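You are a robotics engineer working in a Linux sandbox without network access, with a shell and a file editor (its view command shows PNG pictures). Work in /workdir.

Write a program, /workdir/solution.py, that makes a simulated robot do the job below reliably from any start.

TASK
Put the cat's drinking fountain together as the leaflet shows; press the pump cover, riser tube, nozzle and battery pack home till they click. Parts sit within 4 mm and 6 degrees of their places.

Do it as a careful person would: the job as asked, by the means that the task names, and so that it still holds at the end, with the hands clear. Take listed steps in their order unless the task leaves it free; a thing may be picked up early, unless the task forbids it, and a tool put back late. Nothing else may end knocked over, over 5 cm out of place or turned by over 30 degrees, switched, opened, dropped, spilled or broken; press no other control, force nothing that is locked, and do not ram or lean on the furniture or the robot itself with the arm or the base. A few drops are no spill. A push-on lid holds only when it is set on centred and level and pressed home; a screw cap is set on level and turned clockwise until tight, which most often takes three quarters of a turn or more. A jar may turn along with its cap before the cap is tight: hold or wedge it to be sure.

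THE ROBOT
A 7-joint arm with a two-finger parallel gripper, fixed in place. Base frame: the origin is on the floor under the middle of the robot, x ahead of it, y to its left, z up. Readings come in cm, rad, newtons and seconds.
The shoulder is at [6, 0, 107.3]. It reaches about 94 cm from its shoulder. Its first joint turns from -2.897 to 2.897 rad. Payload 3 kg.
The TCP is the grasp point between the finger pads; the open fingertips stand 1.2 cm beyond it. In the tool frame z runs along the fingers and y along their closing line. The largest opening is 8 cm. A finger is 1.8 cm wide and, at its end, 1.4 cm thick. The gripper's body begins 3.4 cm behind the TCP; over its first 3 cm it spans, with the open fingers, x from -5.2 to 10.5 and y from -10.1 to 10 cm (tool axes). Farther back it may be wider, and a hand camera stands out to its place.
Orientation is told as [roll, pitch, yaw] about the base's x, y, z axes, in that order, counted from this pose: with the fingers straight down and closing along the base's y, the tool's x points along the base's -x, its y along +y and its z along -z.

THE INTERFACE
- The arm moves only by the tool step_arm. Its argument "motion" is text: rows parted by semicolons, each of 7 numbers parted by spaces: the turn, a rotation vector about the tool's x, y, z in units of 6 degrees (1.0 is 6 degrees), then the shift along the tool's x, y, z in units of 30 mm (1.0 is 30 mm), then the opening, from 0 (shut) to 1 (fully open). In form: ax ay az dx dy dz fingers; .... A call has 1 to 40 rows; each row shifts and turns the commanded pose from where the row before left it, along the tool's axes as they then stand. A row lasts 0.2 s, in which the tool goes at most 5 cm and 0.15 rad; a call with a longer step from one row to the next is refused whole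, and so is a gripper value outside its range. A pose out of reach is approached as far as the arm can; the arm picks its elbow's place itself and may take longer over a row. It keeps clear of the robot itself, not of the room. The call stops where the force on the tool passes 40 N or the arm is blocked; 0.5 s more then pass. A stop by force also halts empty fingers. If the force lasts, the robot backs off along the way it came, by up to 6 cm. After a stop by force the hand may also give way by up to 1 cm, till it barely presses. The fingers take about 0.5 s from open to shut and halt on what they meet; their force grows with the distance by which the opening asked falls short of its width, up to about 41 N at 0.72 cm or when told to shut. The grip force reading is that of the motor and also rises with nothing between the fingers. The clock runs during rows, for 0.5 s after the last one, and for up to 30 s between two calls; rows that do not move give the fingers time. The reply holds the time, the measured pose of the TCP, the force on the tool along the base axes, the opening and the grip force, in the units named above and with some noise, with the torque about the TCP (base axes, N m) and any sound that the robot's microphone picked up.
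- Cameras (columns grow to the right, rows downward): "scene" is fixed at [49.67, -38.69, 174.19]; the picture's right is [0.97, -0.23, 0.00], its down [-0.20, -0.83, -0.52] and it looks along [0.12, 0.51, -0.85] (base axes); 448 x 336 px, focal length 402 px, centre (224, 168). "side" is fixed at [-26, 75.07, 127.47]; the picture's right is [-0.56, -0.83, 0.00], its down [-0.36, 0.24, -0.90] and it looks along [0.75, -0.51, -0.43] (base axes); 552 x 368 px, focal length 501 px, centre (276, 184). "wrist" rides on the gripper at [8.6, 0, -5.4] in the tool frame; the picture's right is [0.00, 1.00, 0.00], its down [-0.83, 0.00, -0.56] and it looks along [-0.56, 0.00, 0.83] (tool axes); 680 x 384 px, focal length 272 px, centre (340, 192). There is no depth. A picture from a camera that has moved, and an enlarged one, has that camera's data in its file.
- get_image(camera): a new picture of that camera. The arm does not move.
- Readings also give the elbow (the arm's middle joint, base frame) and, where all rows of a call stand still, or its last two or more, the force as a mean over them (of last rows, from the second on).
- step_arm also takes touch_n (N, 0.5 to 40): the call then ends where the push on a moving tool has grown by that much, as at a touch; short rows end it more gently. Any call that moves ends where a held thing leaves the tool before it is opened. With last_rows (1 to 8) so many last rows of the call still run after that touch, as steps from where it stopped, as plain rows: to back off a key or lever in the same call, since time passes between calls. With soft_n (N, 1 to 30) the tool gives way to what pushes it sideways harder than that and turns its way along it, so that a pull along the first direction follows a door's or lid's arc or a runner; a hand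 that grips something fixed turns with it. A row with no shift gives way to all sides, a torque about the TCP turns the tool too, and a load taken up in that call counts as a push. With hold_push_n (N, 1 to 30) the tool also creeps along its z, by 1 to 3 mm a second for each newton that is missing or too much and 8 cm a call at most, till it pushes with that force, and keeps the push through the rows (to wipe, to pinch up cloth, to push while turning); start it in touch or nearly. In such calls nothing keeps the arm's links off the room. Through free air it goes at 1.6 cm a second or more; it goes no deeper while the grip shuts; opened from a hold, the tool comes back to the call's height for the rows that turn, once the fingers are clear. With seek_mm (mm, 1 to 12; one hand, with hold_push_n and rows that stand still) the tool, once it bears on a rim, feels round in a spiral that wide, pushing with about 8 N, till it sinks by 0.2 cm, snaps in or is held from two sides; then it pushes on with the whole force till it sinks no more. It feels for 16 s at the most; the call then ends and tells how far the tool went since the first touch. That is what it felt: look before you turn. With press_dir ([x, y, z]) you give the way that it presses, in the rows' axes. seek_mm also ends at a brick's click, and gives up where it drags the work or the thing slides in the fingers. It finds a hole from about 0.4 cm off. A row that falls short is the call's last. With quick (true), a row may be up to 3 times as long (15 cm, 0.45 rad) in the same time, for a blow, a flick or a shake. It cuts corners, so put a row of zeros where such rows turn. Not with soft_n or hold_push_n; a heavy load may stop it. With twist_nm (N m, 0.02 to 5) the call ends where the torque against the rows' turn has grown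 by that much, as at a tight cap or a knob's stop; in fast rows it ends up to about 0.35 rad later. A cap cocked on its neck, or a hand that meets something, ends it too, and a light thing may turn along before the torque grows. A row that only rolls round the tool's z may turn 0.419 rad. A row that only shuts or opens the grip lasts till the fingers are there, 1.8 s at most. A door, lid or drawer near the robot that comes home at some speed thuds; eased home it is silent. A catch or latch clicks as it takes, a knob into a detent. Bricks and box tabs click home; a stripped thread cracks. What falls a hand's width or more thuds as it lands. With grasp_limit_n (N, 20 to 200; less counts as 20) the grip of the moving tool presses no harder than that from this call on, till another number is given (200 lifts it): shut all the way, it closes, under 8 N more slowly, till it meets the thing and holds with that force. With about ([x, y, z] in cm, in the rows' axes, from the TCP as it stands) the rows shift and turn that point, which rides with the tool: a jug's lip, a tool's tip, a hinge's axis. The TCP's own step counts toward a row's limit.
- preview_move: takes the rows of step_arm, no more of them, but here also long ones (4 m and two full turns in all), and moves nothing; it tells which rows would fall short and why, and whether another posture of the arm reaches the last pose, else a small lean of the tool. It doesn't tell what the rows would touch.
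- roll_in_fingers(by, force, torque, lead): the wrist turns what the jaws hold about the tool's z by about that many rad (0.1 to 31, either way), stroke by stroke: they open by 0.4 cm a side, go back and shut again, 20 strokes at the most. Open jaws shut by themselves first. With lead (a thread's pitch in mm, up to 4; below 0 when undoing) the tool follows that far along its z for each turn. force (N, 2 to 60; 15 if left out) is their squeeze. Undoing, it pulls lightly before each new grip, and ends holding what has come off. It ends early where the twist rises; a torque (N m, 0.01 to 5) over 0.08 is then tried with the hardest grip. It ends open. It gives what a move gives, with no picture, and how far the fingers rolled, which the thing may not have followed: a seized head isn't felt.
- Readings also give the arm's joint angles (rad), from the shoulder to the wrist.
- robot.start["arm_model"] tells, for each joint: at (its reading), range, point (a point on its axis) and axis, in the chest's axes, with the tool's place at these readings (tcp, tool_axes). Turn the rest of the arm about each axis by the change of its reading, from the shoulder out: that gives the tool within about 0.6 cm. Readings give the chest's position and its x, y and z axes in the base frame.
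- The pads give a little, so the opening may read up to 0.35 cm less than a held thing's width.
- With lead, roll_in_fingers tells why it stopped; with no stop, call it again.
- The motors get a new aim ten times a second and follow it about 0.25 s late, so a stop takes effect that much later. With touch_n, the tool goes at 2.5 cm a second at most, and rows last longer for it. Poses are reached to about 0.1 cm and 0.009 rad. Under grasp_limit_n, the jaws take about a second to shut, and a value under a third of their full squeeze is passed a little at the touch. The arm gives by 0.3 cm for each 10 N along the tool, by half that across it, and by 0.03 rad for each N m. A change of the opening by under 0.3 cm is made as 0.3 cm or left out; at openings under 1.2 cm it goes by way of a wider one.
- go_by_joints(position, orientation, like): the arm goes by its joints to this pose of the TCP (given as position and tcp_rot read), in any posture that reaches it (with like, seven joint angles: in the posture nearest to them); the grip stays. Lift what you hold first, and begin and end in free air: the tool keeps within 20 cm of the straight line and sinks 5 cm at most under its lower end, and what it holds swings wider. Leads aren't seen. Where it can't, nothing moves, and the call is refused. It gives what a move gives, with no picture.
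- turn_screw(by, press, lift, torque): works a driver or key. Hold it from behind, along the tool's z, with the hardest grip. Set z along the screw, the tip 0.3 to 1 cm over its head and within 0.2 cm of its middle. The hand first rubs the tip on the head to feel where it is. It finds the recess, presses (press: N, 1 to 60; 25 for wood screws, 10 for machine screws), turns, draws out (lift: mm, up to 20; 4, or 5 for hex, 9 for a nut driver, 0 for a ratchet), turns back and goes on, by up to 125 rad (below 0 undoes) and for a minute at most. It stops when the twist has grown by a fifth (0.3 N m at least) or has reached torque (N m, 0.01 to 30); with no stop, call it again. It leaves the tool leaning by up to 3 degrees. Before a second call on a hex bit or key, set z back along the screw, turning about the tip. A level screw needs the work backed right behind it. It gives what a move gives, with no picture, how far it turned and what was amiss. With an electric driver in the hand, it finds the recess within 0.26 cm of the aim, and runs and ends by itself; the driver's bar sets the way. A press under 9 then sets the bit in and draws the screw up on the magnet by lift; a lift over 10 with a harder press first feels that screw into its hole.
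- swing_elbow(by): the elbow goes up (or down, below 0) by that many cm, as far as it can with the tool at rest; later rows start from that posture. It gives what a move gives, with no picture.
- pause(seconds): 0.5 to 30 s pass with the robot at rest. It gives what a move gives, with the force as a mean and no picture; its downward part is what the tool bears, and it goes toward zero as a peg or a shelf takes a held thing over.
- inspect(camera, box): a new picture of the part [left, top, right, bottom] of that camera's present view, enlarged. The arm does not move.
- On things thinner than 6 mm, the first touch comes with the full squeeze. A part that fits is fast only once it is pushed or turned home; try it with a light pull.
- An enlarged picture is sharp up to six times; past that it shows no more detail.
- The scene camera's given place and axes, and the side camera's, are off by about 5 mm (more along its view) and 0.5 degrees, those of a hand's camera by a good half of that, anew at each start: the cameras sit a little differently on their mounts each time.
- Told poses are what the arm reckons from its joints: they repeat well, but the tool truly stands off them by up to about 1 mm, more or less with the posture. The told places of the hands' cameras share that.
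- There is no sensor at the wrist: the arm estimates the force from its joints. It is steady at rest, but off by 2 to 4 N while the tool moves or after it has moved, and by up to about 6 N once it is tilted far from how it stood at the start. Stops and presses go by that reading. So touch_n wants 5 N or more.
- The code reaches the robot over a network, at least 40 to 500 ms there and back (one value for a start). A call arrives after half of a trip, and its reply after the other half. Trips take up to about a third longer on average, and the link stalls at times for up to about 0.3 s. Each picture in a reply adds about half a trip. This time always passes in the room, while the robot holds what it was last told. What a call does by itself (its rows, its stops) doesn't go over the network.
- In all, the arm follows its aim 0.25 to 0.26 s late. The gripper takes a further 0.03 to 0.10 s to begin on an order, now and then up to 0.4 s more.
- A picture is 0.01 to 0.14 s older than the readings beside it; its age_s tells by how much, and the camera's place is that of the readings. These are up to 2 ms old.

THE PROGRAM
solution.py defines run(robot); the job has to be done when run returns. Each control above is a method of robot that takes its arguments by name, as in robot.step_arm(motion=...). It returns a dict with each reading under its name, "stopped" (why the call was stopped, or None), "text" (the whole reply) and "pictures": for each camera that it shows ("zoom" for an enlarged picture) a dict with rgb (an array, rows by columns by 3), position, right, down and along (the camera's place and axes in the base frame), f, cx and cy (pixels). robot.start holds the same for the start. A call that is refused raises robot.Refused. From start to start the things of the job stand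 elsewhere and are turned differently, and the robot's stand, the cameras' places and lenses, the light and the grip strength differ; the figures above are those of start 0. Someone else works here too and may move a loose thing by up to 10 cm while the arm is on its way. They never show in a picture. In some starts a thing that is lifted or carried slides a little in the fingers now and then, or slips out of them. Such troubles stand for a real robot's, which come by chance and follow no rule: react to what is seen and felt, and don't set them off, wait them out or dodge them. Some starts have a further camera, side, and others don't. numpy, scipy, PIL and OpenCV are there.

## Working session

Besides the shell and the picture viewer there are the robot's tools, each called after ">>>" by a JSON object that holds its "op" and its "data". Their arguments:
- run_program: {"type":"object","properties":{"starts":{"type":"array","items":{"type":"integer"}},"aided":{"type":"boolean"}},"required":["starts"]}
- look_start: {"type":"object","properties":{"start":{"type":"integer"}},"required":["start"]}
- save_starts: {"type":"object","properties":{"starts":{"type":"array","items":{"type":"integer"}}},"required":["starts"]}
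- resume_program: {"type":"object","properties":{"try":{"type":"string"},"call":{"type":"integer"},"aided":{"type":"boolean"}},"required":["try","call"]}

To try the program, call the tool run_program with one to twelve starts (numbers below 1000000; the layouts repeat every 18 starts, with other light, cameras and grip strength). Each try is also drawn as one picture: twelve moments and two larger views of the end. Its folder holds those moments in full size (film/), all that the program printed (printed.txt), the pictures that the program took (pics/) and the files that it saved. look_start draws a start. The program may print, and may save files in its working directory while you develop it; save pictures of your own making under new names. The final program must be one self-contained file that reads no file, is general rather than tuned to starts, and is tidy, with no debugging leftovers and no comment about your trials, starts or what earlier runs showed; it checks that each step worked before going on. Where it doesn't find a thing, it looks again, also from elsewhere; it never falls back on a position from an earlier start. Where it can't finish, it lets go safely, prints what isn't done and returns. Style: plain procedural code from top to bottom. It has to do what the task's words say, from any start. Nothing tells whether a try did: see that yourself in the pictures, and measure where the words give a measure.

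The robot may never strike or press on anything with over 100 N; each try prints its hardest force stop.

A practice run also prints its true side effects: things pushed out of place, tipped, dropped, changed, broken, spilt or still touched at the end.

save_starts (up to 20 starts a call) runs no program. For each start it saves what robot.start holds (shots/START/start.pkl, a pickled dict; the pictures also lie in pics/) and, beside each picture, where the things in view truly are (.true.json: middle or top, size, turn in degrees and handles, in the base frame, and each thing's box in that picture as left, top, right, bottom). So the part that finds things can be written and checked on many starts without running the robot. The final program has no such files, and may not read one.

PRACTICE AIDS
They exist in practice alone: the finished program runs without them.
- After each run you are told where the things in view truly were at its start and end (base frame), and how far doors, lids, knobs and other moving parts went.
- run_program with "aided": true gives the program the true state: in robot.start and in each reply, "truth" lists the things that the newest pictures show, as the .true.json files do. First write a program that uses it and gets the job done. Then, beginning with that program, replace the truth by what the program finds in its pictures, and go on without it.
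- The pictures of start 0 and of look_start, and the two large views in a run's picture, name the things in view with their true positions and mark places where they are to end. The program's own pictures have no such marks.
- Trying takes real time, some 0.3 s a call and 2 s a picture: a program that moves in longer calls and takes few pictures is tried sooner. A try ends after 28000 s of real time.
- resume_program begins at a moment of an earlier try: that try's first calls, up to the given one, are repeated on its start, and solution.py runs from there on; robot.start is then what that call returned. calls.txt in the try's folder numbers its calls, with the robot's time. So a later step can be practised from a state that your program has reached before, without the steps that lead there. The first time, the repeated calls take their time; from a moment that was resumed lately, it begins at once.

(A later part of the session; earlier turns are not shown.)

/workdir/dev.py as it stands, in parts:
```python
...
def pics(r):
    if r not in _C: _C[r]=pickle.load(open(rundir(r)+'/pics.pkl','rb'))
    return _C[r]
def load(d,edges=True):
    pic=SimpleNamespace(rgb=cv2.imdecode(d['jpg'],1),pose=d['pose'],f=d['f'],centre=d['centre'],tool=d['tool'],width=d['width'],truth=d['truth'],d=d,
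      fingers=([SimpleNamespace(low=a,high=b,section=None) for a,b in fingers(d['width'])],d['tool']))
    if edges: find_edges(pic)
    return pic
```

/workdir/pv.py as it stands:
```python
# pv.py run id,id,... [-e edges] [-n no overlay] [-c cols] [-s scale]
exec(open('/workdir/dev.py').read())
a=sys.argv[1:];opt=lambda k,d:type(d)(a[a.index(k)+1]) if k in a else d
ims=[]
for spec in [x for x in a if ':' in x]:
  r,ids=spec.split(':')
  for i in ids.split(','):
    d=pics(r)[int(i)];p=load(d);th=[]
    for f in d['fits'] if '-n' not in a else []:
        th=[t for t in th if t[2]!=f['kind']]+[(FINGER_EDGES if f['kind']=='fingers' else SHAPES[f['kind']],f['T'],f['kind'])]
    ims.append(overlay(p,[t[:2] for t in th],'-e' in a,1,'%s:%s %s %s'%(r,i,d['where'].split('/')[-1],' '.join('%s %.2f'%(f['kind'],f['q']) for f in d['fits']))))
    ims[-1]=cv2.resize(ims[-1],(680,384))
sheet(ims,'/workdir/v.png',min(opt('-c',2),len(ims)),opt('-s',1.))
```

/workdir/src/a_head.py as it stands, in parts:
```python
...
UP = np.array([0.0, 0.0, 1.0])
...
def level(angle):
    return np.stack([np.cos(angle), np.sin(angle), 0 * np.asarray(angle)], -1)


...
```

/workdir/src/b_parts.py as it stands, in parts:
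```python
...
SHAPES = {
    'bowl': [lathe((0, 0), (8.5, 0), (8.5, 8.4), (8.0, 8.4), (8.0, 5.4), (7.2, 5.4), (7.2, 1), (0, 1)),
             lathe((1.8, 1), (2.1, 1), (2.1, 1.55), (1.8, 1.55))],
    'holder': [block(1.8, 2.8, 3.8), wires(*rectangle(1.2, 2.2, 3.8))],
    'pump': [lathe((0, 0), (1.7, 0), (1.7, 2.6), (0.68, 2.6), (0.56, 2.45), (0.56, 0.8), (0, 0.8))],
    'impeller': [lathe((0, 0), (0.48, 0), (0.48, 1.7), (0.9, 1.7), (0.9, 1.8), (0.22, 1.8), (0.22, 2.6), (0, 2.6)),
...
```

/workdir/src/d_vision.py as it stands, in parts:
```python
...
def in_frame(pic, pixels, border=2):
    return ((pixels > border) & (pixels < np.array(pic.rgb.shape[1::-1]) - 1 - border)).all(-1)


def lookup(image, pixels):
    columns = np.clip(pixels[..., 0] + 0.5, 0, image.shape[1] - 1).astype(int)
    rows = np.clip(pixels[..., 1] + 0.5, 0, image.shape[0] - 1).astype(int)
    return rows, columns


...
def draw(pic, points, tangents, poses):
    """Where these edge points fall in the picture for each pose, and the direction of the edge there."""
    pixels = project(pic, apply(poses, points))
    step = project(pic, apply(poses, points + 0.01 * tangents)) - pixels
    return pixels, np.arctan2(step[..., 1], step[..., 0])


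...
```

```bash
cd /workdir; sed -n '460,485p;520,560p;575,660p' runs/015_start2/log.txt | grep -v ">" | cut -c1-190
```

```text
 310  352.9   step 2  [47.52, -26.36, 83.51] [0.007, 0.0, -2.089] F [-2.9, -2.2, 1.9] w 4.24 24.6  
 311  352.9     fit#71 filter q0.50 d [ 0.01  0.01 -0.03] [-0.2  0.2  0. ] ERR [-0.05, 0.03, 0.01] tilt 0.5/1
 311  352.9    fit#71 basket q0.48 d [-0.1  -0.14  0.  ] [0.  0.  0.2] ERR [-0.12, -0.08, -0.03] tilt 0.0/0
 312  354.2    step 1  [47.5, -26.57, 82.76] [-0.002, -0.01, -2.089] F [-3.0, -2.1, 1.8] w 4.24 25.3  
 313  354.2     fit#72 filter q0.36 d [ 0.01 -0.   -0.  ] [-0.   0.1  0. ] ERR [-0.0, -0.0, -0.01] tilt 0.1/0
 313  354.2    fit#72 basket q0.50 d [-0.02  0.01 -0.  ] [0.  0.  0.3] ERR [-0.13, -0.07, -0.03] tilt 0.0/0
 314  355.6    step 1  [47.5, -26.57, 82.78] [-0.002, -0.01, -2.089] F [-3.1, -2.0, 1.7] w 4.24 25.3  
 315  357.6   step 8 {'touch_n': 6} [47.51, -26.55, 81.9] [-0.002, -0.011, -2.098] F [-3.0, -1.3, 0.8] w 4.24 24.9  stopped in row 7: the force on the tool changed by as much as was asked; t
 316  358.4   step 1  [47.51, -26.53, 82.86] [-0.002, -0.011, -2.098] F [-2.9, -0.9, -2.1] w 4.24 24.4  
 317  358.4     fit#73 filter q0.34 d [-0.02  0.   -0.  ] [-0.1 -0.6  0. ] ERR [-0.01, -0.0, -0.01] tilt 0.6/1
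 317  358.4    fit#73 basket q0.44 d [-0.03 -0.09 -0.  ] [ 0.  -0.  -0.4] ERR [-0.16, -0.06, -0.03] tilt 0.0/0
 318  359.8    step 1  [47.48, -26.61, 82.85] [0.0, 0.005, -2.091] F [-2.5, -0.4, -1.1] w 4.24 24.9  
 319  361.9   step 8 {'touch_n': 6} [47.56, -26.62, 81.94] [0.0, 0.005, -2.091] F [-1.7, -0.5, 0.2] w 4.24 24.8  stopped in row 7: the force on the tool changed by as much as was asked; the 
 320  362.7   step 1  [47.45, -26.6, 82.78] [0.0, 0.005, -2.091] F [-2.8, -0.8, -1.7] w 4.24 24.8  
 321  362.7     fit#74 filter q0.33 d [ 0. -0.  0.] [-0.  -0.1 -0. ] ERR [-0.04, 0.04, 0.03] tilt 0.2/0
 321  362.7    fit#74 basket q0.50 d [-0.01 -0.03  0.  ] [-0.   0.  -0.2] ERR [-0.17, -0.09, -0.03] tilt 0.0/0
 322  364.4    step 1  [47.52, -26.71, 82.86] [0.002, -0.003, -2.099] F [-2.9, -0.5, -0.6] w 4.24 25.0  
 323  364.4     fit#75 filter q0.34 d [ 0. -0. -0.] [ 0.  0. -0.] ERR [0.0, 0.05, -0.03] tilt 0.2/0
 345  387.9   step 3  [48.94, -51.0, 90.22] [0.002, 0.002, -0.78] F [-1.4, -1.9, -1.0] w 2.89 26.1  
 346  390.3   step 8  [50.01, -22.55, 90.29] [0.0, 0.002, -0.522] F [-1.3, -1.9, -1.8] w 2.89 26.2  
 347  391.1   step 1  [50.02, -22.6, 89.81] [0.0, 0.002, -0.522] F [-0.5, -1.4, -0.6] w 2.89 26.5  
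 348  391.1     fit#81 dish q0.72 d [ 0.02  0.   -0.04] [-0.   0.3  0. ] ERR [-0.05, 0.07, -0.01] tilt 0.3/0
 349  392.3    step 1  [49.97, -22.55, 89.04] [0.0, -0.005, -0.524] F [-1.9, -0.5, 0.2] w 2.89 26.1  
 350  397.9   step 30 {'touch_n': 6} [49.97, -22.65, 84.71] [0.0, -0.005, -0.524] F [-3.3, -0.7, 2.2] w 2.89 25.9  stopped in row 25: the force on the tool changed by as much as was asked; t
 351  399.5   step 5  [49.96, -22.65, 89.03] [0.0, -0.005, -0.522] F [-1.1, -1.2, -2.0] w 2.89 26.0  
 352  399.5     fit#82 dish q0.71 d [ 0.02 -0.   -0.  ] [ 0.1  0.7 -0. ] ERR [-0.1, 0.03, 0.03] tilt 0.6/0
 353  400.7    step 1  [49.92, -22.61, 89.1] [0.002, -0.014, -0.524] F [-1.7, -0.7, -1.7] w 2.89 26.3  
 354  406.2   step 30 {'touch_n': 6} [50.04, -22.62, 84.73] [0.004, -0.014, -0.517] F [-0.3, 0.0, 1.8] w 2.89 26.1  stopped in row 25: the force on the tool changed by as much as was asked; 
 355  407.9   step 5  [50.02, -22.57, 89.03] [0.003, -0.012, -0.517] F [-1.6, -1.5, -2.4] w 2.89 25.9  
 356  407.9     fit#83 dish q0.71 d [ 0.01 -0.   -0.  ] [ 0.   0.3 -0. ] ERR [-0.08, 0.07, 0.0] tilt 0.4/0
 357  409.2    step 1  [50.07, -22.61, 89.08] [0.005, -0.023, -0.525] F [-1.5, -1.8, -1.4] w 2.89 26.0  
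 358  409.2     fit#84 dish q0.71 d [0.   0.   0.01] [ 0. -0.  0.] ERR [-0.07, 0.04, 0.06] tilt 0.0/0
 359  410.4    step 1  [50.08, -22.63, 89.07] [0.005, -0.021, -0.525] F [-1.5, -1.5, -1.2] w 2.89 26.0  
 360  415.8   step 30 {'touch_n': 6} [50.11, -22.64, 85.02] [0.005, -0.021, -0.525] F [-1.0, -1.7, 1.4] w 2.88 26.2  stopped in row 24: the force on the tool changed by as much as was asked;
 361  417.4   step 5  [50.07, -22.67, 89.06] [0.005, -0.021, -0.525] F [-1.5, -0.2, -1.2] w 2.88 25.6  
 362  417.4     fit#85 dish q0.73 d [0.01 0.01 0.3 ] [-0.2  0.2  0. ] ERR [-0.06, 0.12, 0.06] tilt 0.3/0
 363  418.6    step 1  [49.78, -22.65, 89.32] [0.005, -0.021, -0.517] F [-0.5, -0.6, -0.3] w 2.88 26.1  
 364  418.6     fit#86 dish q0.71 d [-0. -0. -0.] [-0. -0.  0.] ERR [-0.08, 0.1, 0.01] tilt 0.3/0
 365  419.7    step 1  [49.75, -22.67, 89.41] [0.0, -0.03, -0.516] F [-1.5, -1.1, -0.7] w 2.88 25.8  
 366  426.3   step 30 {'touch_n': 6} [49.76, -22.62, 83.92] [0.0, -0.028, -0.516] F [-1.0, -1.4, 1.7] w 2.88 25.9  stopped in row 30: the force on the tool changed by as much as was asked; t
 367  427.3    step 1  [49.67, -22.61, 83.94] [0.0, -0.028, -0.516] F [-1.0, -1.6, 0.5] w 4.18 0.1  
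 368  428.5    step 3  [49.64, -22.6, 86.36] [0.0, -0.028, -0.518] F [-2.3, -0.9, -1.3] w 4.18 0.1  
 369  429.5    step 2  [49.62, -22.52, 90.38] [0.002, -0.028, -0.518] F [-0.8, -1.6, 0.0] w 4.18 0.1  
 370  430.6   step 1  [49.64, -22.51, 90.38] [0.0, -0.028, -0.518] F [-0.8, -1.6, 0.1] w 7.98 0.1  
 371  430.6   fit#87 dish q0.77 d [-0.22 -0.    0.14] [-0.   0.1 -0. ] ERR [-0.14, 0.03, 0.01] tilt 0.1/0
 371  430.6   fit#87 dish q0.46 d [-0.02 -0.08  0.  ] [-0. -0. -0.] ERR [-0.16, -0.05, -0.13] tilt 0.0/0
 378  436.4   = True
 379  437.6   step 1  [32.23, -37.21, 78.74] [-0.003, -0.002, -1.051] F [-1.1, -1.2, 1.6] w 6.98 0.1  
 380  439.4   step 6 {'touch_n': 7} [32.26, -37.28, 75.73] [-0.003, -0.002, -1.051] F [-1.2, -1.0, 1.5] w 6.98 0.0  
 381  440.9   step 1  [32.25, -37.28, 75.75] [-0.003, -0.002, -1.042] F [-1.3, -0.6, 1.3] w 5.27 25.9  
 382  442.1   step 3  [32.23, -37.28, 78.23] [-0.003, -0.002, -1.044] F [-1.5, 0.0, 0.8] w 5.27 26.3  
 384  443.8   step 3  [32.32, -37.23, 90.11] [-0.003, -0.002, -1.042] F [-0.7, -1.5, -1.8] w 5.27 26.2  
 385  445.6   step 6  [49.84, -22.53, 90.25] [-0.002, -0.005, -0.52] F [-2.4, -1.8, 0.2] w 5.27 25.7  
 386  446.4   step 1  [49.89, -22.57, 89.66] [-0.002, -0.007, -0.52] F [-0.8, -0.6, 0.9] w 5.27 26.2  
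 387  446.4     fit#91 flower q0.56 d [ 0.08  0.   -0.05] [ 0.   0.2 -0. ] ERR [-0.11, 0.1, -0.04] tilt 0.1/0
 387  446.4    fit#91 riser q0.72 d [-0.16  0.02 -0.  ] [ 0. -0.  0.] ERR [-0.08, 0.06, -0.08] tilt 0.0/0
 388  447.6    step 1  [49.71, -22.63, 88.94] [-0.002, -0.005, -0.52] F [-0.3, -1.5, 1.7] w 5.27 25.3  
 389  450.4   step 19 {'touch_n': 6} [49.78, -22.66, 87.39] [-0.002, -0.005, -0.52] F [-0.8, -0.8, 1.4] w 5.27 26.1  stopped in row 11: the force on the tool changed by as much as was asked;
 390  451.4   step 2  [49.7, -22.62, 88.87] [-0.002, -0.005, -0.52] F [-1.7, -1.8, -0.7] w 5.27 26.2  
 391  451.4     fit#92 flower q0.58 d [0.02 0.   0.01] [ 0.1 -0.6  0. ] ERR [-0.05, 0.07, -0.01] tilt 0.7/0
 391  451.4    fit#92 riser q0.95 d [0.03 0.03 0.  ] [-0.  0.  0.] ERR [-0.14, 0.09, -0.08] tilt 0.0/0
 392  452.6    step 1  [49.86, -22.57, 88.84] [-0.004, 0.004, -0.52] F [-2.6, -1.0, -0.8] w 5.27 25.9  
 393  457.1   step 19 {'touch_n': 6} [49.86, -22.58, 85.64] [-0.004, 0.002, -0.52] F [-1.1, -0.3, 1.9] w 5.27 26.2  stopped in row 19: the force on the tool changed by as much as was asked; 
 394  458.2    step 1  [49.8, -22.53, 85.65] [-0.004, 0.002, -0.52] F [-0.4, -1.0, 0.9] w 6.57 0.1  
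 395  459.4    step 3  [49.78, -22.51, 88.16] [-0.004, 0.004, -0.52] F [-1.4, -1.1, -1.2] w 6.57 0.0  
 396  460.4    step 2  [49.77, -22.52, 92.13] [-0.004, 0.002, -0.52] F [-0.7, -0.6, -2.4] w 6.57 0.0  
 397  461.4   step 1  [49.78, -22.53, 92.12] [0.005, 0.003, -0.52] F [-0.2, -1.0, -1.6] w 7.97 0.1  
 398  461.4   fit#93 flower q0.76 d [0.04 0.04 0.19] [-0.1 -0.1 -0. ] ERR [-0.11, 0.12, 0.0] tilt 0.2/0
 398  461.4   fit#93 flower q0.46 d [ 0.07 -0.02  0.  ] [ 0.  0. -0.] ERR [-0.04, 0.1, -0.18] tilt 0.0/0
 398  461.4  = True
 400  464.0    step 5  [33.86, -27.21, 93.02] [0.009, 0.452, -0.77] F [-1.8, 0.3, -0.3] w 7.97 0.1  
 402  464.0    fit#95 nozzle q0.89 d [-0.11 -0.    0.  ] [-0.  0. -0.] ERR [-0.11, 0.1, 0.02] tilt 0.0/0
 402  464.0   = True
 403  464.0  grip True ([32.79, -26.5, 75.47, -0.0, -0.0, 0.0, 0.26], (3.7, 2.2))
 404  466.7   step 4  [32.78, -26.51, 82.24] [0.002, 0.007, -0.523] F [-0.5, -0.8, 0.0] w 3.73 0.1  
 405  467.5   step 1  [32.78, -26.51, 80.46] [0.002, 0.009, -0.526] F [-2.0, -0.4, 2.1] w 3.73 0.1  
 406  467.5    fit#96 nozzle q0.78 d [ 0.03  0.03 -0.  ] [ 0. -0.  0.] ERR [-0.08, 0.13, 0.02] tilt 0.0/0
 406  467.5   = True
 407  468.6   step 1  [32.86, -26.54, 78.5] [0.001, 0.0, -0.526] F [-2.3, 0.5, 1.7] w 3.73 0.0  
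 408  470.6   step 7 {'touch_n': 7} [32.84, -26.48, 75.49] [0.002, 0.0, -0.523] F [-1.1, -0.1, 1.3] w 3.73 0.1  
 409  471.6   step 1  [32.83, -26.48, 75.5] [0.002, 0.0, -0.525] F [-1.2, 0.0, 1.3] w 2.1 25.9  
 410  472.8   step 3  [32.75, -26.5, 77.9] [0.002, 0.0, -0.525] F [-2.4, -1.1, -0.6] w 2.1 26.2  
 412  474.4   step 3  [32.85, -26.45, 89.83] [0.002, 0.002, -0.523] F [-1.4, 0.4, 0.4] w 2.11 26.9  
 413  476.2   step 5  [49.75, -22.52, 89.89] [0.0, 0.002, -0.529] F [-1.5, -0.9, -0.1] w 2.11 26.2  
 414  477.0   step 1  [49.72, -22.53, 89.43] [-0.002, 0.002, -0.529] F [-1.7, -1.0, 0.2] w 2.11 26.1  
 415  477.0     fit#97 nozzle q0.85 d [-0.06  0.01  0.  ] [-0.2  1.   0. ] ERR [-0.01, -0.01, -0.05] tilt 1.1/0
 415  477.0    fit#97 riser q0.51 d [ 0.18 -0.07  0.  ] [ 0.  0. -0.] ERR [0.03, 0.02, -0.08] tilt 0.0/0
 416  478.1    step 1  [49.91, -22.55, 88.68] [0.003, -0.021, -0.529] F [-2.6, -1.5, 1.6] w 2.11 26.5  
 417  478.1     fit#98 nozzle q0.92 d [ 0.02  0.   -0.04] [-0.1 -1.7  0. ] ERR [-0.03, 0.05, -0.03] tilt 2.0/1
 417  478.1    fit#98 riser q0.47 d [ 0.03 -0.02  0.  ] [ 0. -0. -0.] ERR [0.06, -0.0, -0.08] tilt 0.0/0
 418  479.3    step 1  [49.88, -22.68, 88.67] [-0.003, 0.011, -0.529] F [-3.2, -1.8, 1.0] w 2.11 25.9  
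 419  479.3     fit#99 nozzle q0.95 d [ 0.01  0.   -0.02] [ 0.  -0.5 -0. ] ERR [-0.02, 0.04, 0.06] tilt 0.6/1
 419  479.3    fit#99 riser q0.47 d [-0.03 -0.    0.  ] [ 0. -0. -0.] ERR [0.04, -0.0, -0.08] tilt 0.0/0
 420  480.4    step 1  [49.94, -22.57, 88.65] [-0.005, 0.02, -0.529] F [-3.0, -2.4, 0.6] w 2.11 25.8  
 421  482.5   step 10 {'touch_n': 6} [49.97, -22.61, 87.79] [-0.005, 0.02, -0.529] F [-2.6, -1.4, 3.4] w 2.11 26.6  stopped in row 7: the force on the tool changed by as much as was asked; t
 422  483.3   step 1  [49.93, -22.6, 88.52] [-0.005, 0.02, -0.529] F [-1.5, -1.0, -0.7] w 2.11 26.3  
 423  483.3     fit#100 nozzle q0.95 d [ 0.02 -0.   -0.02] [-0.1 -0.2 -0. ] ERR [-0.1, 0.04, 0.04] tilt 0.4/1
 423  483.3    fit#100 riser q0.49 d [-0.02  0.01 -0.  ] [ 0. -0.  0.] ERR [0.02, 0.0, -0.08] tilt 0.0/0
 424  484.5    step 1  [49.95, -22.59, 88.55] [-0.007, 0.028, -0.529] F [-1.7, -0.8, -0.5] w 2.11 26.1  
 425  486.5   step 10 {'touch_n': 6} [49.96, -22.69, 87.78] [-0.007, 0.028, -0.529] F [-1.7, -0.8, 5.0] w 2.11 25.6  stopped in row 7: the force on the tool changed by as much as was asked; 
 426  487.3   step 1  [49.87, -22.66, 88.55] [-0.007, 0.028, -0.529] F [-1.5, -1.8, -0.8] w 2.11 25.7  
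 427  487.3     fit#101 nozzle q0.88 d [ 0.02 -0.   -0.02] [0.1 0.3 0. ] ERR [-0.06, 0.09, 0.06] tilt 0.5/2
 427  487.3    fit#101 riser q0.48 d [ 0.06 -0.01  0.  ] [0. 0. 0.] ERR [-0.02, -0.01, -0.08] tilt 0.0/0
 428  488.5    step 1  [50.17, -22.59, 88.55] [-0.005, 0.019, -0.52] F [-2.6, -2.8, 0.3] w 2.11 26.0  
 429  488.5     fit#102 nozzle q0.95 d [ 0.01  0.   -0.01] [-0.1 -0.2 -0. ] ERR [-0.05, 0.08, 0.07] tilt 0.3/2
 429  488.5    fit#102 riser q0.48 d [-0.02  0.02  0.  ] [ 0. -0.  0.] ERR [-0.04, 0.01, -0.08] tilt 0.0/0
 430  489.6    step 1  [50.16, -22.59, 88.54] [-0.005, 0.019, -0.52] F [-2.5, -2.8, 0.3] w 2.11 26.8  
 431  491.7   step 10 {'touch_n': 6} [50.13, -22.71, 87.77] [0.003, 0.021, -0.529] F [-1.6, -2.5, 3.4] w 2.11 26.4  stopped in row 7: the force on the tool changed by as much as was asked; t
```

```bash
cd /workdir; python3 pv.py 15:72,87,93,97,99,39 -e
```

```text
(no output)
```

View /workdir/v.png

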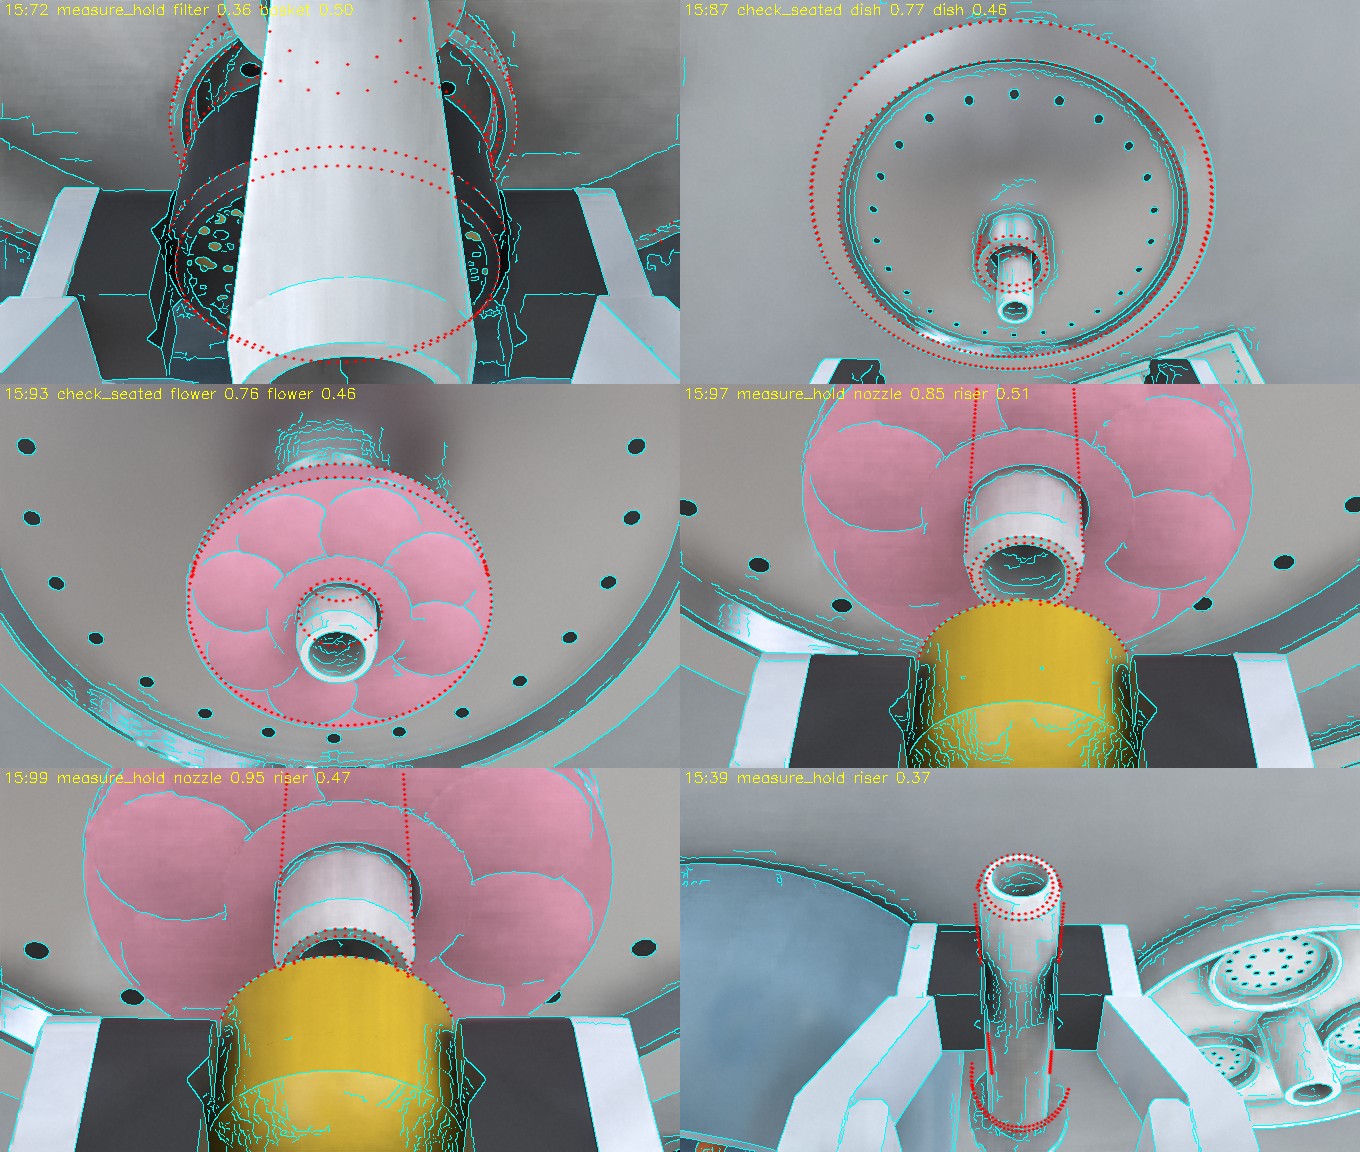

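```bash
cd /workdir; cat > hough.py <<'EOF'
# hough.py kind runs... : evidence for circles (r,z) round a fitted part
exec(open('/workdir/dev.py').read())
from scipy.ndimage import maximum_filter
def hough(kind,runs,where=None,rng=None,at=(0,0,0),maxn=14,qmin=.4):
    o=SHAPES[kind][0].outline;r0,r1,z0,z1=rng or (0.1,o[:,0].max()+.3,-.2,o[:,1].max()+.3)
    rs=np.arange(r0,r1,.02);zs=np.arange(z0,z1,.02);acc=np.zeros((len(zs),len(rs)));n=0
    ang=np.linspace(0,6.283,48,endpoint=False);tg=level(ang+np.pi/2)
    L=[(d,f) for r in runs for d in pics(r) for f in [f for f in d['fits'] if f['kind']==kind][:1] if f['q']>qmin and (where is None or any(w in d['where'] for w in where))]
    for d,f in L[::1+len(L)//(maxn+1)]:
        p=load(d);n+=1
        for i,z in enumerate(zs):
            P=(rs[:,None,None]*level(ang)+z*UP+at).reshape(-1,3)
            px,an=draw(p,P,np.tile(tg,(len(rs),1)),f['T'])
            k=np.round(an*12/np.pi).astype(int)%12
            dist=p.distance[(k,*lookup(p.rgb,px))]
            acc[i]+=(in_frame(p,px)/(1+(dist/1.)**2)).reshape(len(rs),-1).mean(1)
    acc/=n
    pk=np.argwhere((acc==maximum_filter(acc,7))&(acc>.11));pk=sorted(pk,key=lambda p:-acc[tuple(p)])[:14]
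    print(kind,n,'pics:',' '.join('(%.2f,%.2f)%.2f'%(rs[j],zs[i],acc[i,j]) for i,j in sorted(pk,key=lambda p:p[0])))
    return acc
if __name__=='__main__':
    for t in pics(15)[0]['truth']+pics(15)[9]['truth']: print(t['name'],t['size'],end='; ')
    print()
    for k in 'pump impeller cover sleeve riser filter flower nozzle'.split(): hough(k,[14,15])
EOF
time python3 hough.py
```

```text
cat fountain bowl [20.6, 17.0, 8.4]; fountain pump [3.4, 3.4, 2.6]; impeller [1.8, 1.8, 2.6]; foam sleeve [5.6, 5.6, 3.4]; filter basket [15.7, 15.7, 3.4]; carbon filter [4.4, 4.4, 1.6]; carbon filter [4.4, 4.4, 1.6]; carbon filter [4.4, 4.4, 1.6]; steel drinking dish [17.4, 17.4, 2.2]; flower spout [5.5, 5.5, 1.5]; pump cover [4.0, 4.0, 3.3]; riser tube [2.4, 2.4, 7.5]; nozzle [2.2, 2.2, 1.7]; battery pack [2.0, 4.0, 6.2]; fountain leaflet [42.0, 19.3, 26.5]; cat fountain bowl [20.6, 17.0, 8.4]; fountain pump [3.4, 3.4, 2.6]; impeller [1.8, 1.8, 2.6]; foam sleeve [5.6, 5.6, 3.4]; filter basket [15.7, 15.7, 3.4]; carbon filter [4.4, 4.4, 1.6]; carbon filter [4.4, 4.4, 1.6]; carbon filter [4.4, 4.4, 1.6]; steel drinking dish [17.4, 17.4, 2.2]; flower spout [5.5, 5.5, 1.5]; pump cover [4.0, 4.0, 3.3]; riser tube [2.4, 2.4, 7.5]; nozzle [2.2, 2.2, 1.7]; battery pack [2.0, 4.0, 6.2]; small drying block [4.4, 4.4, 1.6]; 
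pump 13 pics: (1.68,-0.14)0.23 (1.70,0.08)0.34 (1.72,0.42)0.22 (1.90,0.50)0.22 (1.74,0.70)0.29 (0.46,1.68)0.21 (0.52,2.02)0.21 (0.62,2.06)0.20 (0.52,2.10)0.21 (0.38,2.20)0.23 (0.56,2.48)0.84 (1.70,2.60)0.77 (0.68,2.62)0.64 (0.50,2.88)0.22
impeller 8 pics: (0.68,-0.16)0.24 (0.70,-0.08)0.25 (0.70,-0.00)0.25 (0.72,0.18)0.24 (0.74,0.36)0.26 (0.76,0.50)0.26 (0.82,1.06)0.33 (0.86,1.42)0.39 (0.90,1.80)0.61 (0.92,1.96)0.56 (0.88,2.16)0.44 (0.22,2.36)0.28 (0.90,2.58)0.32 (0.18,2.64)0.42
cover 8 pics: (2.00,-0.00)0.29 (2.02,0.28)0.14 (2.00,1.92)0.30 (0.44,2.00)0.24 (1.98,2.06)0.36 (0.46,2.08)0.24 (0.22,2.22)0.14 (0.60,2.30)0.17 (2.10,2.34)0.18 (0.34,2.40)0.15 (0.46,2.60)0.19 (0.44,2.78)0.18 (0.48,3.12)0.19 (0.36,3.30)0.29
sleeve 6 pics: (2.82,-0.20)0.30 (2.18,-0.04)0.18 (2.80,-0.02)0.28 (2.14,0.18)0.18 (2.82,0.42)0.18 (0.28,1.66)0.17 (2.82,2.66)0.16 (2.82,2.74)0.16 (2.90,2.94)0.21 (1.74,3.02)0.18 (1.86,3.14)0.17 (2.80,3.40)0.76 (2.12,3.40)0.75 (1.98,3.62)0.24
riser 15 pics: (0.38,6.10)0.13 (1.26,6.46)0.13 (0.72,6.50)0.31 (0.46,6.90)0.13 (0.72,6.96)0.12 (0.12,7.00)0.12 (0.18,7.18)0.14 (0.72,7.20)0.29 (0.48,7.48)0.33 (0.62,7.50)0.37
filter 12 pics: (2.18,-0.06)0.27 (2.20,0.14)0.38 (2.42,0.54)0.25 (2.38,0.66)0.25 (2.34,0.82)0.24 (2.22,0.86)0.25 (2.00,1.10)0.22 (2.22,1.24)0.32 (0.10,1.26)0.25 (2.20,1.44)0.65 (2.06,1.60)0.60 (1.90,1.62)0.62 (0.10,1.62)0.26 (1.66,1.88)0.21
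flower 5 pics: (0.72,0.58)0.19 (0.70,0.98)0.20 (2.78,1.04)0.31 (0.70,1.06)0.20 (2.82,1.14)0.29 (2.94,1.22)0.24 (0.58,1.24)0.21 (0.62,1.44)0.27 (2.76,1.50)0.65 (0.76,1.54)0.69 (1.30,1.54)0.47 (0.56,1.68)0.19 (0.22,1.70)0.20 (0.48,1.74)0.20
nozzle 14 pics: (1.10,-0.00)0.44 (1.36,0.26)0.14 (1.14,0.32)0.17 (1.08,0.54)0.14 (1.08,0.64)0.14 (0.94,0.66)0.14 (0.50,0.74)0.14 (1.08,0.80)0.14 (1.12,0.88)0.14 (0.74,0.94)0.13 (1.10,0.98)0.13 (0.82,1.00)0.13 (1.10,1.22)0.23
real	0m14.530s
user	0m14.287s
sys	0m0.389s
```

```bash
cd /workdir; grep -l -i nozzle runs/0{06,07,08,09,10,11,12}*/printed.txt; grep -i -A14 "nozzle" runs/01[012]*/printed.txt | cut -c1-200 | tail -40; sed -n '130,155p;290,316p' runs/015_start2/log.txt | grep -v ">" | cut -c1-190
```

```text
runs/011_start2/printed.txt
runs/011_start2/printed.txt:at nozzle t316.6 p[32.82, -26.5, 75.39] r[0.003, -0.007, 0.201] F[0.1, -0.5, -0.7] w3.81 g0.1  
runs/011_start2/printed.txt-shut t317.6 p[32.82, -26.49, 75.4] r[0.003, -0.007, 0.201] F[0.0, -0.5, -0.2] w2.1 g26.3  
runs/011_start2/printed.txt-lifted t320.4 p[32.77, -26.52, 89.93] r[0.003, -0.007, 0.201] F[-0.8, -1.8, -0.8] w2.1 g26.3  
runs/011_start2/printed.txt:nozzle down t329.4 p[49.9, -22.7, 86.63] r[-0.004, -0.002, -0.4] F[-1.7, -1.3, 3.3] w2.11 g26.2  stopped in row 18: the force on the tool changed by as much as was ask
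runs/011_start2/printed.txt-push 12 t332.1 p[49.98, -22.65, 86.34] r[-0.003, -0.005, -0.4] F[-1.3, -1.2, 12.0] w2.11 g26.0  
runs/011_start2/printed.txt-push 18 t334.7 p[50.1, -22.64, 85.9] r[-0.002, -0.009, -0.4] F[-2.3, 0.3, 18.3] w2.11 g26.3 snap 
runs/011_start2/printed.txt:   T nozzle [50.0, -22.4, 85.5] 156.0 2 [84.6, 86.4]
 100  107.5   step 2  [53.38, 14.76, 87.76] [0.002, -0.002, 0.262] F [-0.7, -0.3, -2.0] w 0.84 25.4  
 101  110.9   step 10  [49.87, -22.4, 87.69] [-0.004, -0.008, -0.524] F [-1.4, -0.3, 0.0] w 0.84 26.1  
 102  112.4   step 1  [49.86, -22.67, 87.86] [-0.004, -0.009, -0.525] F [-1.3, 0.7, 0.3] w 0.84 25.8  
 103  113.5   step 2  [49.89, -22.6, 83.25] [-0.007, -0.002, -0.525] F [-1.1, 0.3, 0.2] w 0.84 26.1  
 104  113.5     fit#27 cover q0.85 d [ 0.04  0.   -0.07] [ 0.2 -1.2  0. ] ERR [-0.06, 0.04, 0.08] tilt 1.1/0
 104  113.5    fit#27 pump q0.67 d [ 0.01 -0.02  0.  ] [-0.  0.  0.] ERR [-0.07, 0.02, -0.03] tilt 0.0/0
 105  114.6    step 1  [49.96, -22.77, 82.45] [-0.002, 0.018, -0.525] F [-1.2, -0.2, 0.2] w 0.84 26.2  
 106  117.9   step 14 {'touch_n': 6} [50.0, -22.68, 80.28] [-0.002, 0.018, -0.525] F [-1.1, -0.3, 2.2] w 0.84 26.1  stopped in row 14: the force on the tool changed by as much as was asked; 
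 107  120.5    step 10 {'hold_push_n': 12} [50.04, -22.73, 80.23] [-0.002, 0.014, -0.524] F [-2.5, 1.6, 13.2] w 0.84 25.7  
 108  123.2    step 10 {'hold_push_n': 17} [50.05, -22.72, 80.14] [-0.002, 0.014, -0.524] F [-4.0, 2.0, 17.0] w 0.84 26.5 snap 
 109  124.4   step 3  [50.02, -22.71, 80.15] [-0.002, 0.012, -0.524] F [-0.5, 0.9, 7.1] w 0.84 26.0  
 110  125.4   step 2  [49.97, -22.73, 80.32] [-0.001, 0.017, -0.524] F [-0.9, -0.2, 0.7] w 0.84 25.6  
 111  126.4   step 2  [50.08, -22.74, 80.55] [-0.001, 0.017, -0.524] F [-1.9, -0.4, 0.6] w 0.84 26.5  
 112  127.4    step 1  [50.08, -22.73, 80.55] [-0.001, 0.017, -0.524] F [-1.7, -0.6, 0.9] w 2.14 0.0  
 113  128.6    step 3  [50.02, -22.74, 83.1] [-0.001, 0.017, -0.524] F [0.4, 0.3, 0.2] w 2.14 0.0  
 114  129.6    step 2  [50.02, -22.73, 87.11] [-0.002, 0.017, -0.525] F [-2.0, 0.1, -0.4] w 2.14 0.1  
 115  130.8   step 1  [50.03, -22.74, 87.09] [-0.002, 0.017, -0.525] F [-2.0, 0.0, -0.3] w 7.95 0.0  
 116  130.8   fit#28 cover q0.73 d [-0.08 -0.01 -0.17] [ 0.7  1.8 -0. ] ERR [-0.0, -0.01, -0.16] tilt 1.9/0
 116  130.8   fit#28 cover q0.59 d [-0.04  0.03 -0.  ] [-0. -0.  0.] ERR [-0.09, 0.04, 0.02] tilt 0.0/0
 116  130.8  = True
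 202  219.6   step 2  [47.89, 9.21, 90.88] [-0.002, 0.0, 0.215] F [-2.2, -0.5, -0.7] w 1.36 26.2  
 203  221.8   step 8  [49.89, -22.61, 90.97] [-0.007, -0.002, -0.525] F [-1.9, 0.3, -0.9] w 1.36 25.8  
 204  222.6   step 1  [49.81, -22.56, 88.05] [0.0, -0.005, -0.524] F [-0.3, -1.5, 2.3] w 1.36 26.2  
 205  222.6     fit#49 riser q0.77 d [-0.05  0.03 -0.1 ] [-0.1  0.1 -0. ] ERR [-0.13, 0.06, 0.12] tilt 0.3/0
 205  222.6    fit#49 cover q0.70 d [-0.03  0.08 -0.  ] [-0.  0.  0.] ERR [-0.11, 0.02, 0.02] tilt 0.0/0
 206  224.0    step 1  [49.7, -22.41, 87.34] [0.0, -0.005, -0.524] F [0.5, -0.7, 2.6] w 1.36 25.8  
 207  226.9   step 12 {'touch_n': 6} [49.79, -22.43, 85.52] [0.0, -0.005, -0.524] F [-0.7, -0.6, 3.1] w 1.36 26.1  stopped in row 12: the force on the tool changed by as much as was asked; t
 208  229.6    step 10 {'hold_push_n': 12} [49.79, -22.48, 85.49] [0.0, -0.009, -0.524] F [-0.8, -0.3, 11.6] w 1.36 26.1  
 209  232.2    step 10 {'hold_push_n': 17} [49.84, -22.52, 85.5] [0.0, -0.007, -0.524] F [-2.1, 0.5, 16.5] w 1.35 25.8  
 210  234.8    step 10 {'hold_push_n': 22} [49.87, -22.58, 85.36] [0.002, -0.011, -0.524] F [-1.2, 0.7, 20.4] w 1.35 25.6 snap 
 211  236.0   step 3  [49.86, -22.55, 85.36] [0.0, -0.012, -0.524] F [0.2, -0.7, 13.7] w 1.35 25.9  
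 212  237.2   step 3  [49.72, -22.52, 85.43] [0.0, -0.008, -0.523] F [0.9, 0.0, 5.2] w 1.35 25.8  
 213  238.2   step 2  [49.87, -22.6, 85.57] [0.0, -0.004, -0.524] F [-1.7, -0.9, 0.1] w 1.35 27.0  
 214  239.1   step 1  [49.87, -22.54, 85.84] [0.002, -0.012, -0.532] F [-1.5, -0.9, -0.8] w 1.35 26.4  
 215  240.1    step 1  [49.87, -22.54, 85.82] [0.002, -0.012, -0.527] F [-1.5, -0.8, -0.1] w 2.65 0.1  
 216  241.3    step 3  [49.86, -22.53, 88.38] [0.002, -0.012, -0.526] F [-0.5, -1.6, -0.5] w 2.65 0.1  
 217  242.3    step 2  [49.87, -22.53, 92.33] [0.002, -0.012, -0.527] F [-0.9, -1.1, -0.9] w 2.65 0.1  
 218  243.6   step 1  [49.88, -22.53, 92.33] [0.002, -0.012, -0.526] F [-0.8, -1.1, -0.7] w 8.0 0.0  
 219  243.6   fit#50 riser q0.72 d [ 0.02 -0.04  0.18] [-0.  0.  0.] ERR [-0.19, 0.08, 0.09] tilt 0.0/0
 219  243.6   fit#50 riser q0.59 d [ 0.07 -0.04  0.  ] [0. 0. 0.] ERR [-0.12, 0.04, -0.08] tilt 0.0/0
 219  243.6  = True
```

```bash
cd /workdir; cut -c1-160 runs/011_start2/printed.txt | grep -E "T |down|push|snap" | tail -50; python3 - <<'EOF'
exec(open('/workdir/dev.py').read())
for i in (99,100):
  for t in pics(15)[i]['truth']: print(t['name'],t['centre'],t['tilt'],end=' | ')
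  print()
EOF
```

```text
pump down t18.3 p[49.94, -22.71, 79.13] r[-0.003, 0.0, -0.398] F[-0.8, -0.4, 2.0] w0.0 g18.8  
imp down t37.1 p[49.92, -22.56, 79.22] r[0.002, 0.002, -0.403] F[-1.8, 0.2, 0.9] w1.62 g26.3  
cover down t59.3 p[49.94, -22.57, 79.7] r[0.005, -0.005, -0.401] F[-1.4, 0.1, 1.8] w0.83 g25.9  
push 12 t61.9 p[49.96, -22.61, 79.06] r[0.005, -0.009, -0.403] F[-0.6, 1.1, 10.6] w0.83 g26.1  
push 18 t64.5 p[50.07, -22.66, 79.06] r[0.004, -0.012, -0.403] F[-1.8, 0.5, 19.4] w0.83 g25.5  
push 24 t67.1 p[50.12, -22.72, 79.05] r[0.003, -0.016, -0.403] F[-0.7, 0.5, 23.2] w0.83 g25.9  
push 30 t69.8 p[50.22, -22.76, 79.04] r[0.003, -0.018, -0.403] F[-1.5, 1.0, 29.7] w0.83 g26.2  
sleeve down t91.0 p[49.94, -22.62, 79.35] r[0.0, 0.0, -0.398] F[0.0, -0.5, 0.1] w5.39 g0.7  
   T fountain pump [47.0, 7.5, 75.3] 0.0 0 [74.0, 76.6]
   T impeller [50.1, -22.6, 76.3] 76.0 0 [75.0, 77.6]
   T foam sleeve [49.9, -22.6, 76.7] -81.0 0 [75.0, 78.4]
   T pump cover [50.0, -22.6, 77.4] -46.0 0 [75.8, 79.1]
down t112.9 p[45.09, 16.49, 75.43] r[-0.004, 0.002, 0.4] F[-0.6, -1.0, 1.7] w1.31 g18.1  stopped in row 14: the force on the tool changed by as much as was ask
   T riser tube [45.0, 16.4, 74.9] 128.0 94 [73.2, 76.6]
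   T riser tube [44.4, 16.2, 77.7] 38.0 0 [74.0, 81.5]
tube down t156.6 p[49.98, -22.59, 84.61] r[-0.002, -0.007, -0.407] F[-1.5, -0.9, 3.9] w1.35 g25.8  
push 12 t159.2 p[50.06, -22.67, 84.53] r[-0.002, -0.008, -0.407] F[-1.8, -1.1, 12.2] w1.35 g26.2  
push 18 t161.8 p[50.09, -22.73, 84.41] r[-0.002, -0.012, -0.405] F[-0.8, -0.9, 17.4] w1.35 g25.3 snap 
   T riser tube [50.0, -22.6, 81.7] -8.0 0 [77.9, 85.4]
basket down t189.9 p[49.94, -22.63, 82.2] r[0.002, 0.0, -0.396] F[-0.4, -1.1, -0.4] w2.2 g25.3  stopped in row 40: the force on the tool changed by as much as w
   T filter basket [50.0, -22.7, 81.1] 67.0 0 [79.4, 82.8]
filter down t212.3 p[45.76, -20.92, 81.88] r[0.0, 0.005, -0.4] F[-0.4, -1.6, 0.0] w4.24 g25.8  stopped in row 18: the force on the tool changed by as much as wa
filter down t235.2 p[50.45, -27.2, 81.58] r[0.002, 0.0, -1.449] F[-0.9, 0.7, 2.4] w4.29 g26.1  stopped in row 20: the force on the tool changed by as much as wa
filter down t259.1 p[53.47, -19.93, 81.69] r[0.0, -0.002, 0.646] F[-1.2, 0.1, 2.1] w4.25 g26.2  stopped in row 19: the force on the tool changed by as much as w
   T filter basket [50.0, -22.7, 81.1] 67.0 0 [79.4, 82.8]
   T carbon filter [45.8, -20.9, 80.6] 56.0 0 [79.8, 81.4]
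   T carbon filter [50.5, -27.2, 80.5] 5.0 0 [79.7, 81.3]
   T carbon filter [53.5, -19.9, 80.5] 24.0 0 [79.7, 81.3]
dish down t283.1 p[50.04, -22.67, 86.62] r[-0.002, 0.002, -0.4] F[-1.1, -0.9, 0.8] w0.0 g20.0  stopped in row 17: the force on the tool changed by as much as wa
   T steel drinking dish [48.9, -51.0, 75.1] 178.0 0 [74.0, 76.2]
flower down t308.3 p[49.9, -22.64, 84.73] r[-0.003, 0.0, -0.4] F[0.0, -0.8, 1.5] w5.41 g26.0  stopped in row 26: the force on the tool changed by as much as was
   T flower spout [49.9, -22.6, 83.6] -144.0 0 [82.8, 84.3]
nozzle down t329.4 p[49.9, -22.7, 86.63] r[-0.004, -0.002, -0.4] F[-1.7, -1.3, 3.3] w2.11 g26.2  stopped in row 18: the force on the tool changed by as much as 
push 12 t332.1 p[49.98, -22.65, 86.34] r[-0.003, -0.005, -0.4] F[-1.3, -1.2, 12.0] w2.11 g26.0  
push 18 t334.7 p[50.1, -22.64, 85.9] r[-0.002, -0.009, -0.4] F[-2.3, 0.3, 18.3] w2.11 g26.3 snap 
   T nozzle [50.0, -22.4, 85.5] 156.0 2 [84.6, 86.4]
cat fountain bowl [49.9, -24.4, 78.2] 0 | fountain pump [49.9, -22.6, 76.3] 0 | impeller [49.9, -22.6, 77.1] 0 | foam sleeve [49.9, -22.6, 76.7] 0 | filter basket [49.8, -22.6, 81.1] 0 | carbon filter [47.6, -26.6, 80.5] 0 | carbon filter [47.5, -18.7, 80.5] 0 | carbon filter [54.4, -22.6, 80.5] 0 | steel drinking dish [49.8, -22.6, 82.8] 0 | flower spout [49.9, -22.6, 84.7] 0 | pump cover [49.9, -22.6, 78.4] 0 | riser tube [49.9, -22.6, 82.7] 0 | nozzle [49.9, -22.7, 88.0] 1 | battery pack [64.1, -61.0, 75.0] 90 | small drying block [37.8, 0.5, 74.8] 0 | fountain leaflet [81.1, -34.0, 87.3] 0 | 
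cat fountain bowl [49.9, -24.4, 78.2] 0 | fountain pump [49.9, -22.6, 76.3] 0 | impeller [49.9, -22.6, 77.1] 0 | foam sleeve [49.9, -22.6, 76.7] 0 | filter basket [49.9, -22.6, 81.1] 0 | carbon filter [47.6, -26.6, 80.5] 0 | carbon filter [47.6, -18.7, 80.5] 0 | carbon filter [54.4, -22.6, 80.5] 0 | steel drinking dish [49.8, -22.6, 82.8] 0 | flower spout [50.0, -22.6, 84.7] 0 | pump cover [49.9, -22.6, 78.4] 0 | riser tube [49.9, -22.6, 82.7] 0 | nozzle [50.0, -22.6, 87.9] 1 | battery pack [64.1, -61.0, 75.0] 90 | small drying block [37.8, 0.5, 74.8] 0 | fountain leaflet [81.1, -34.0, 87.3] 0 | 
```

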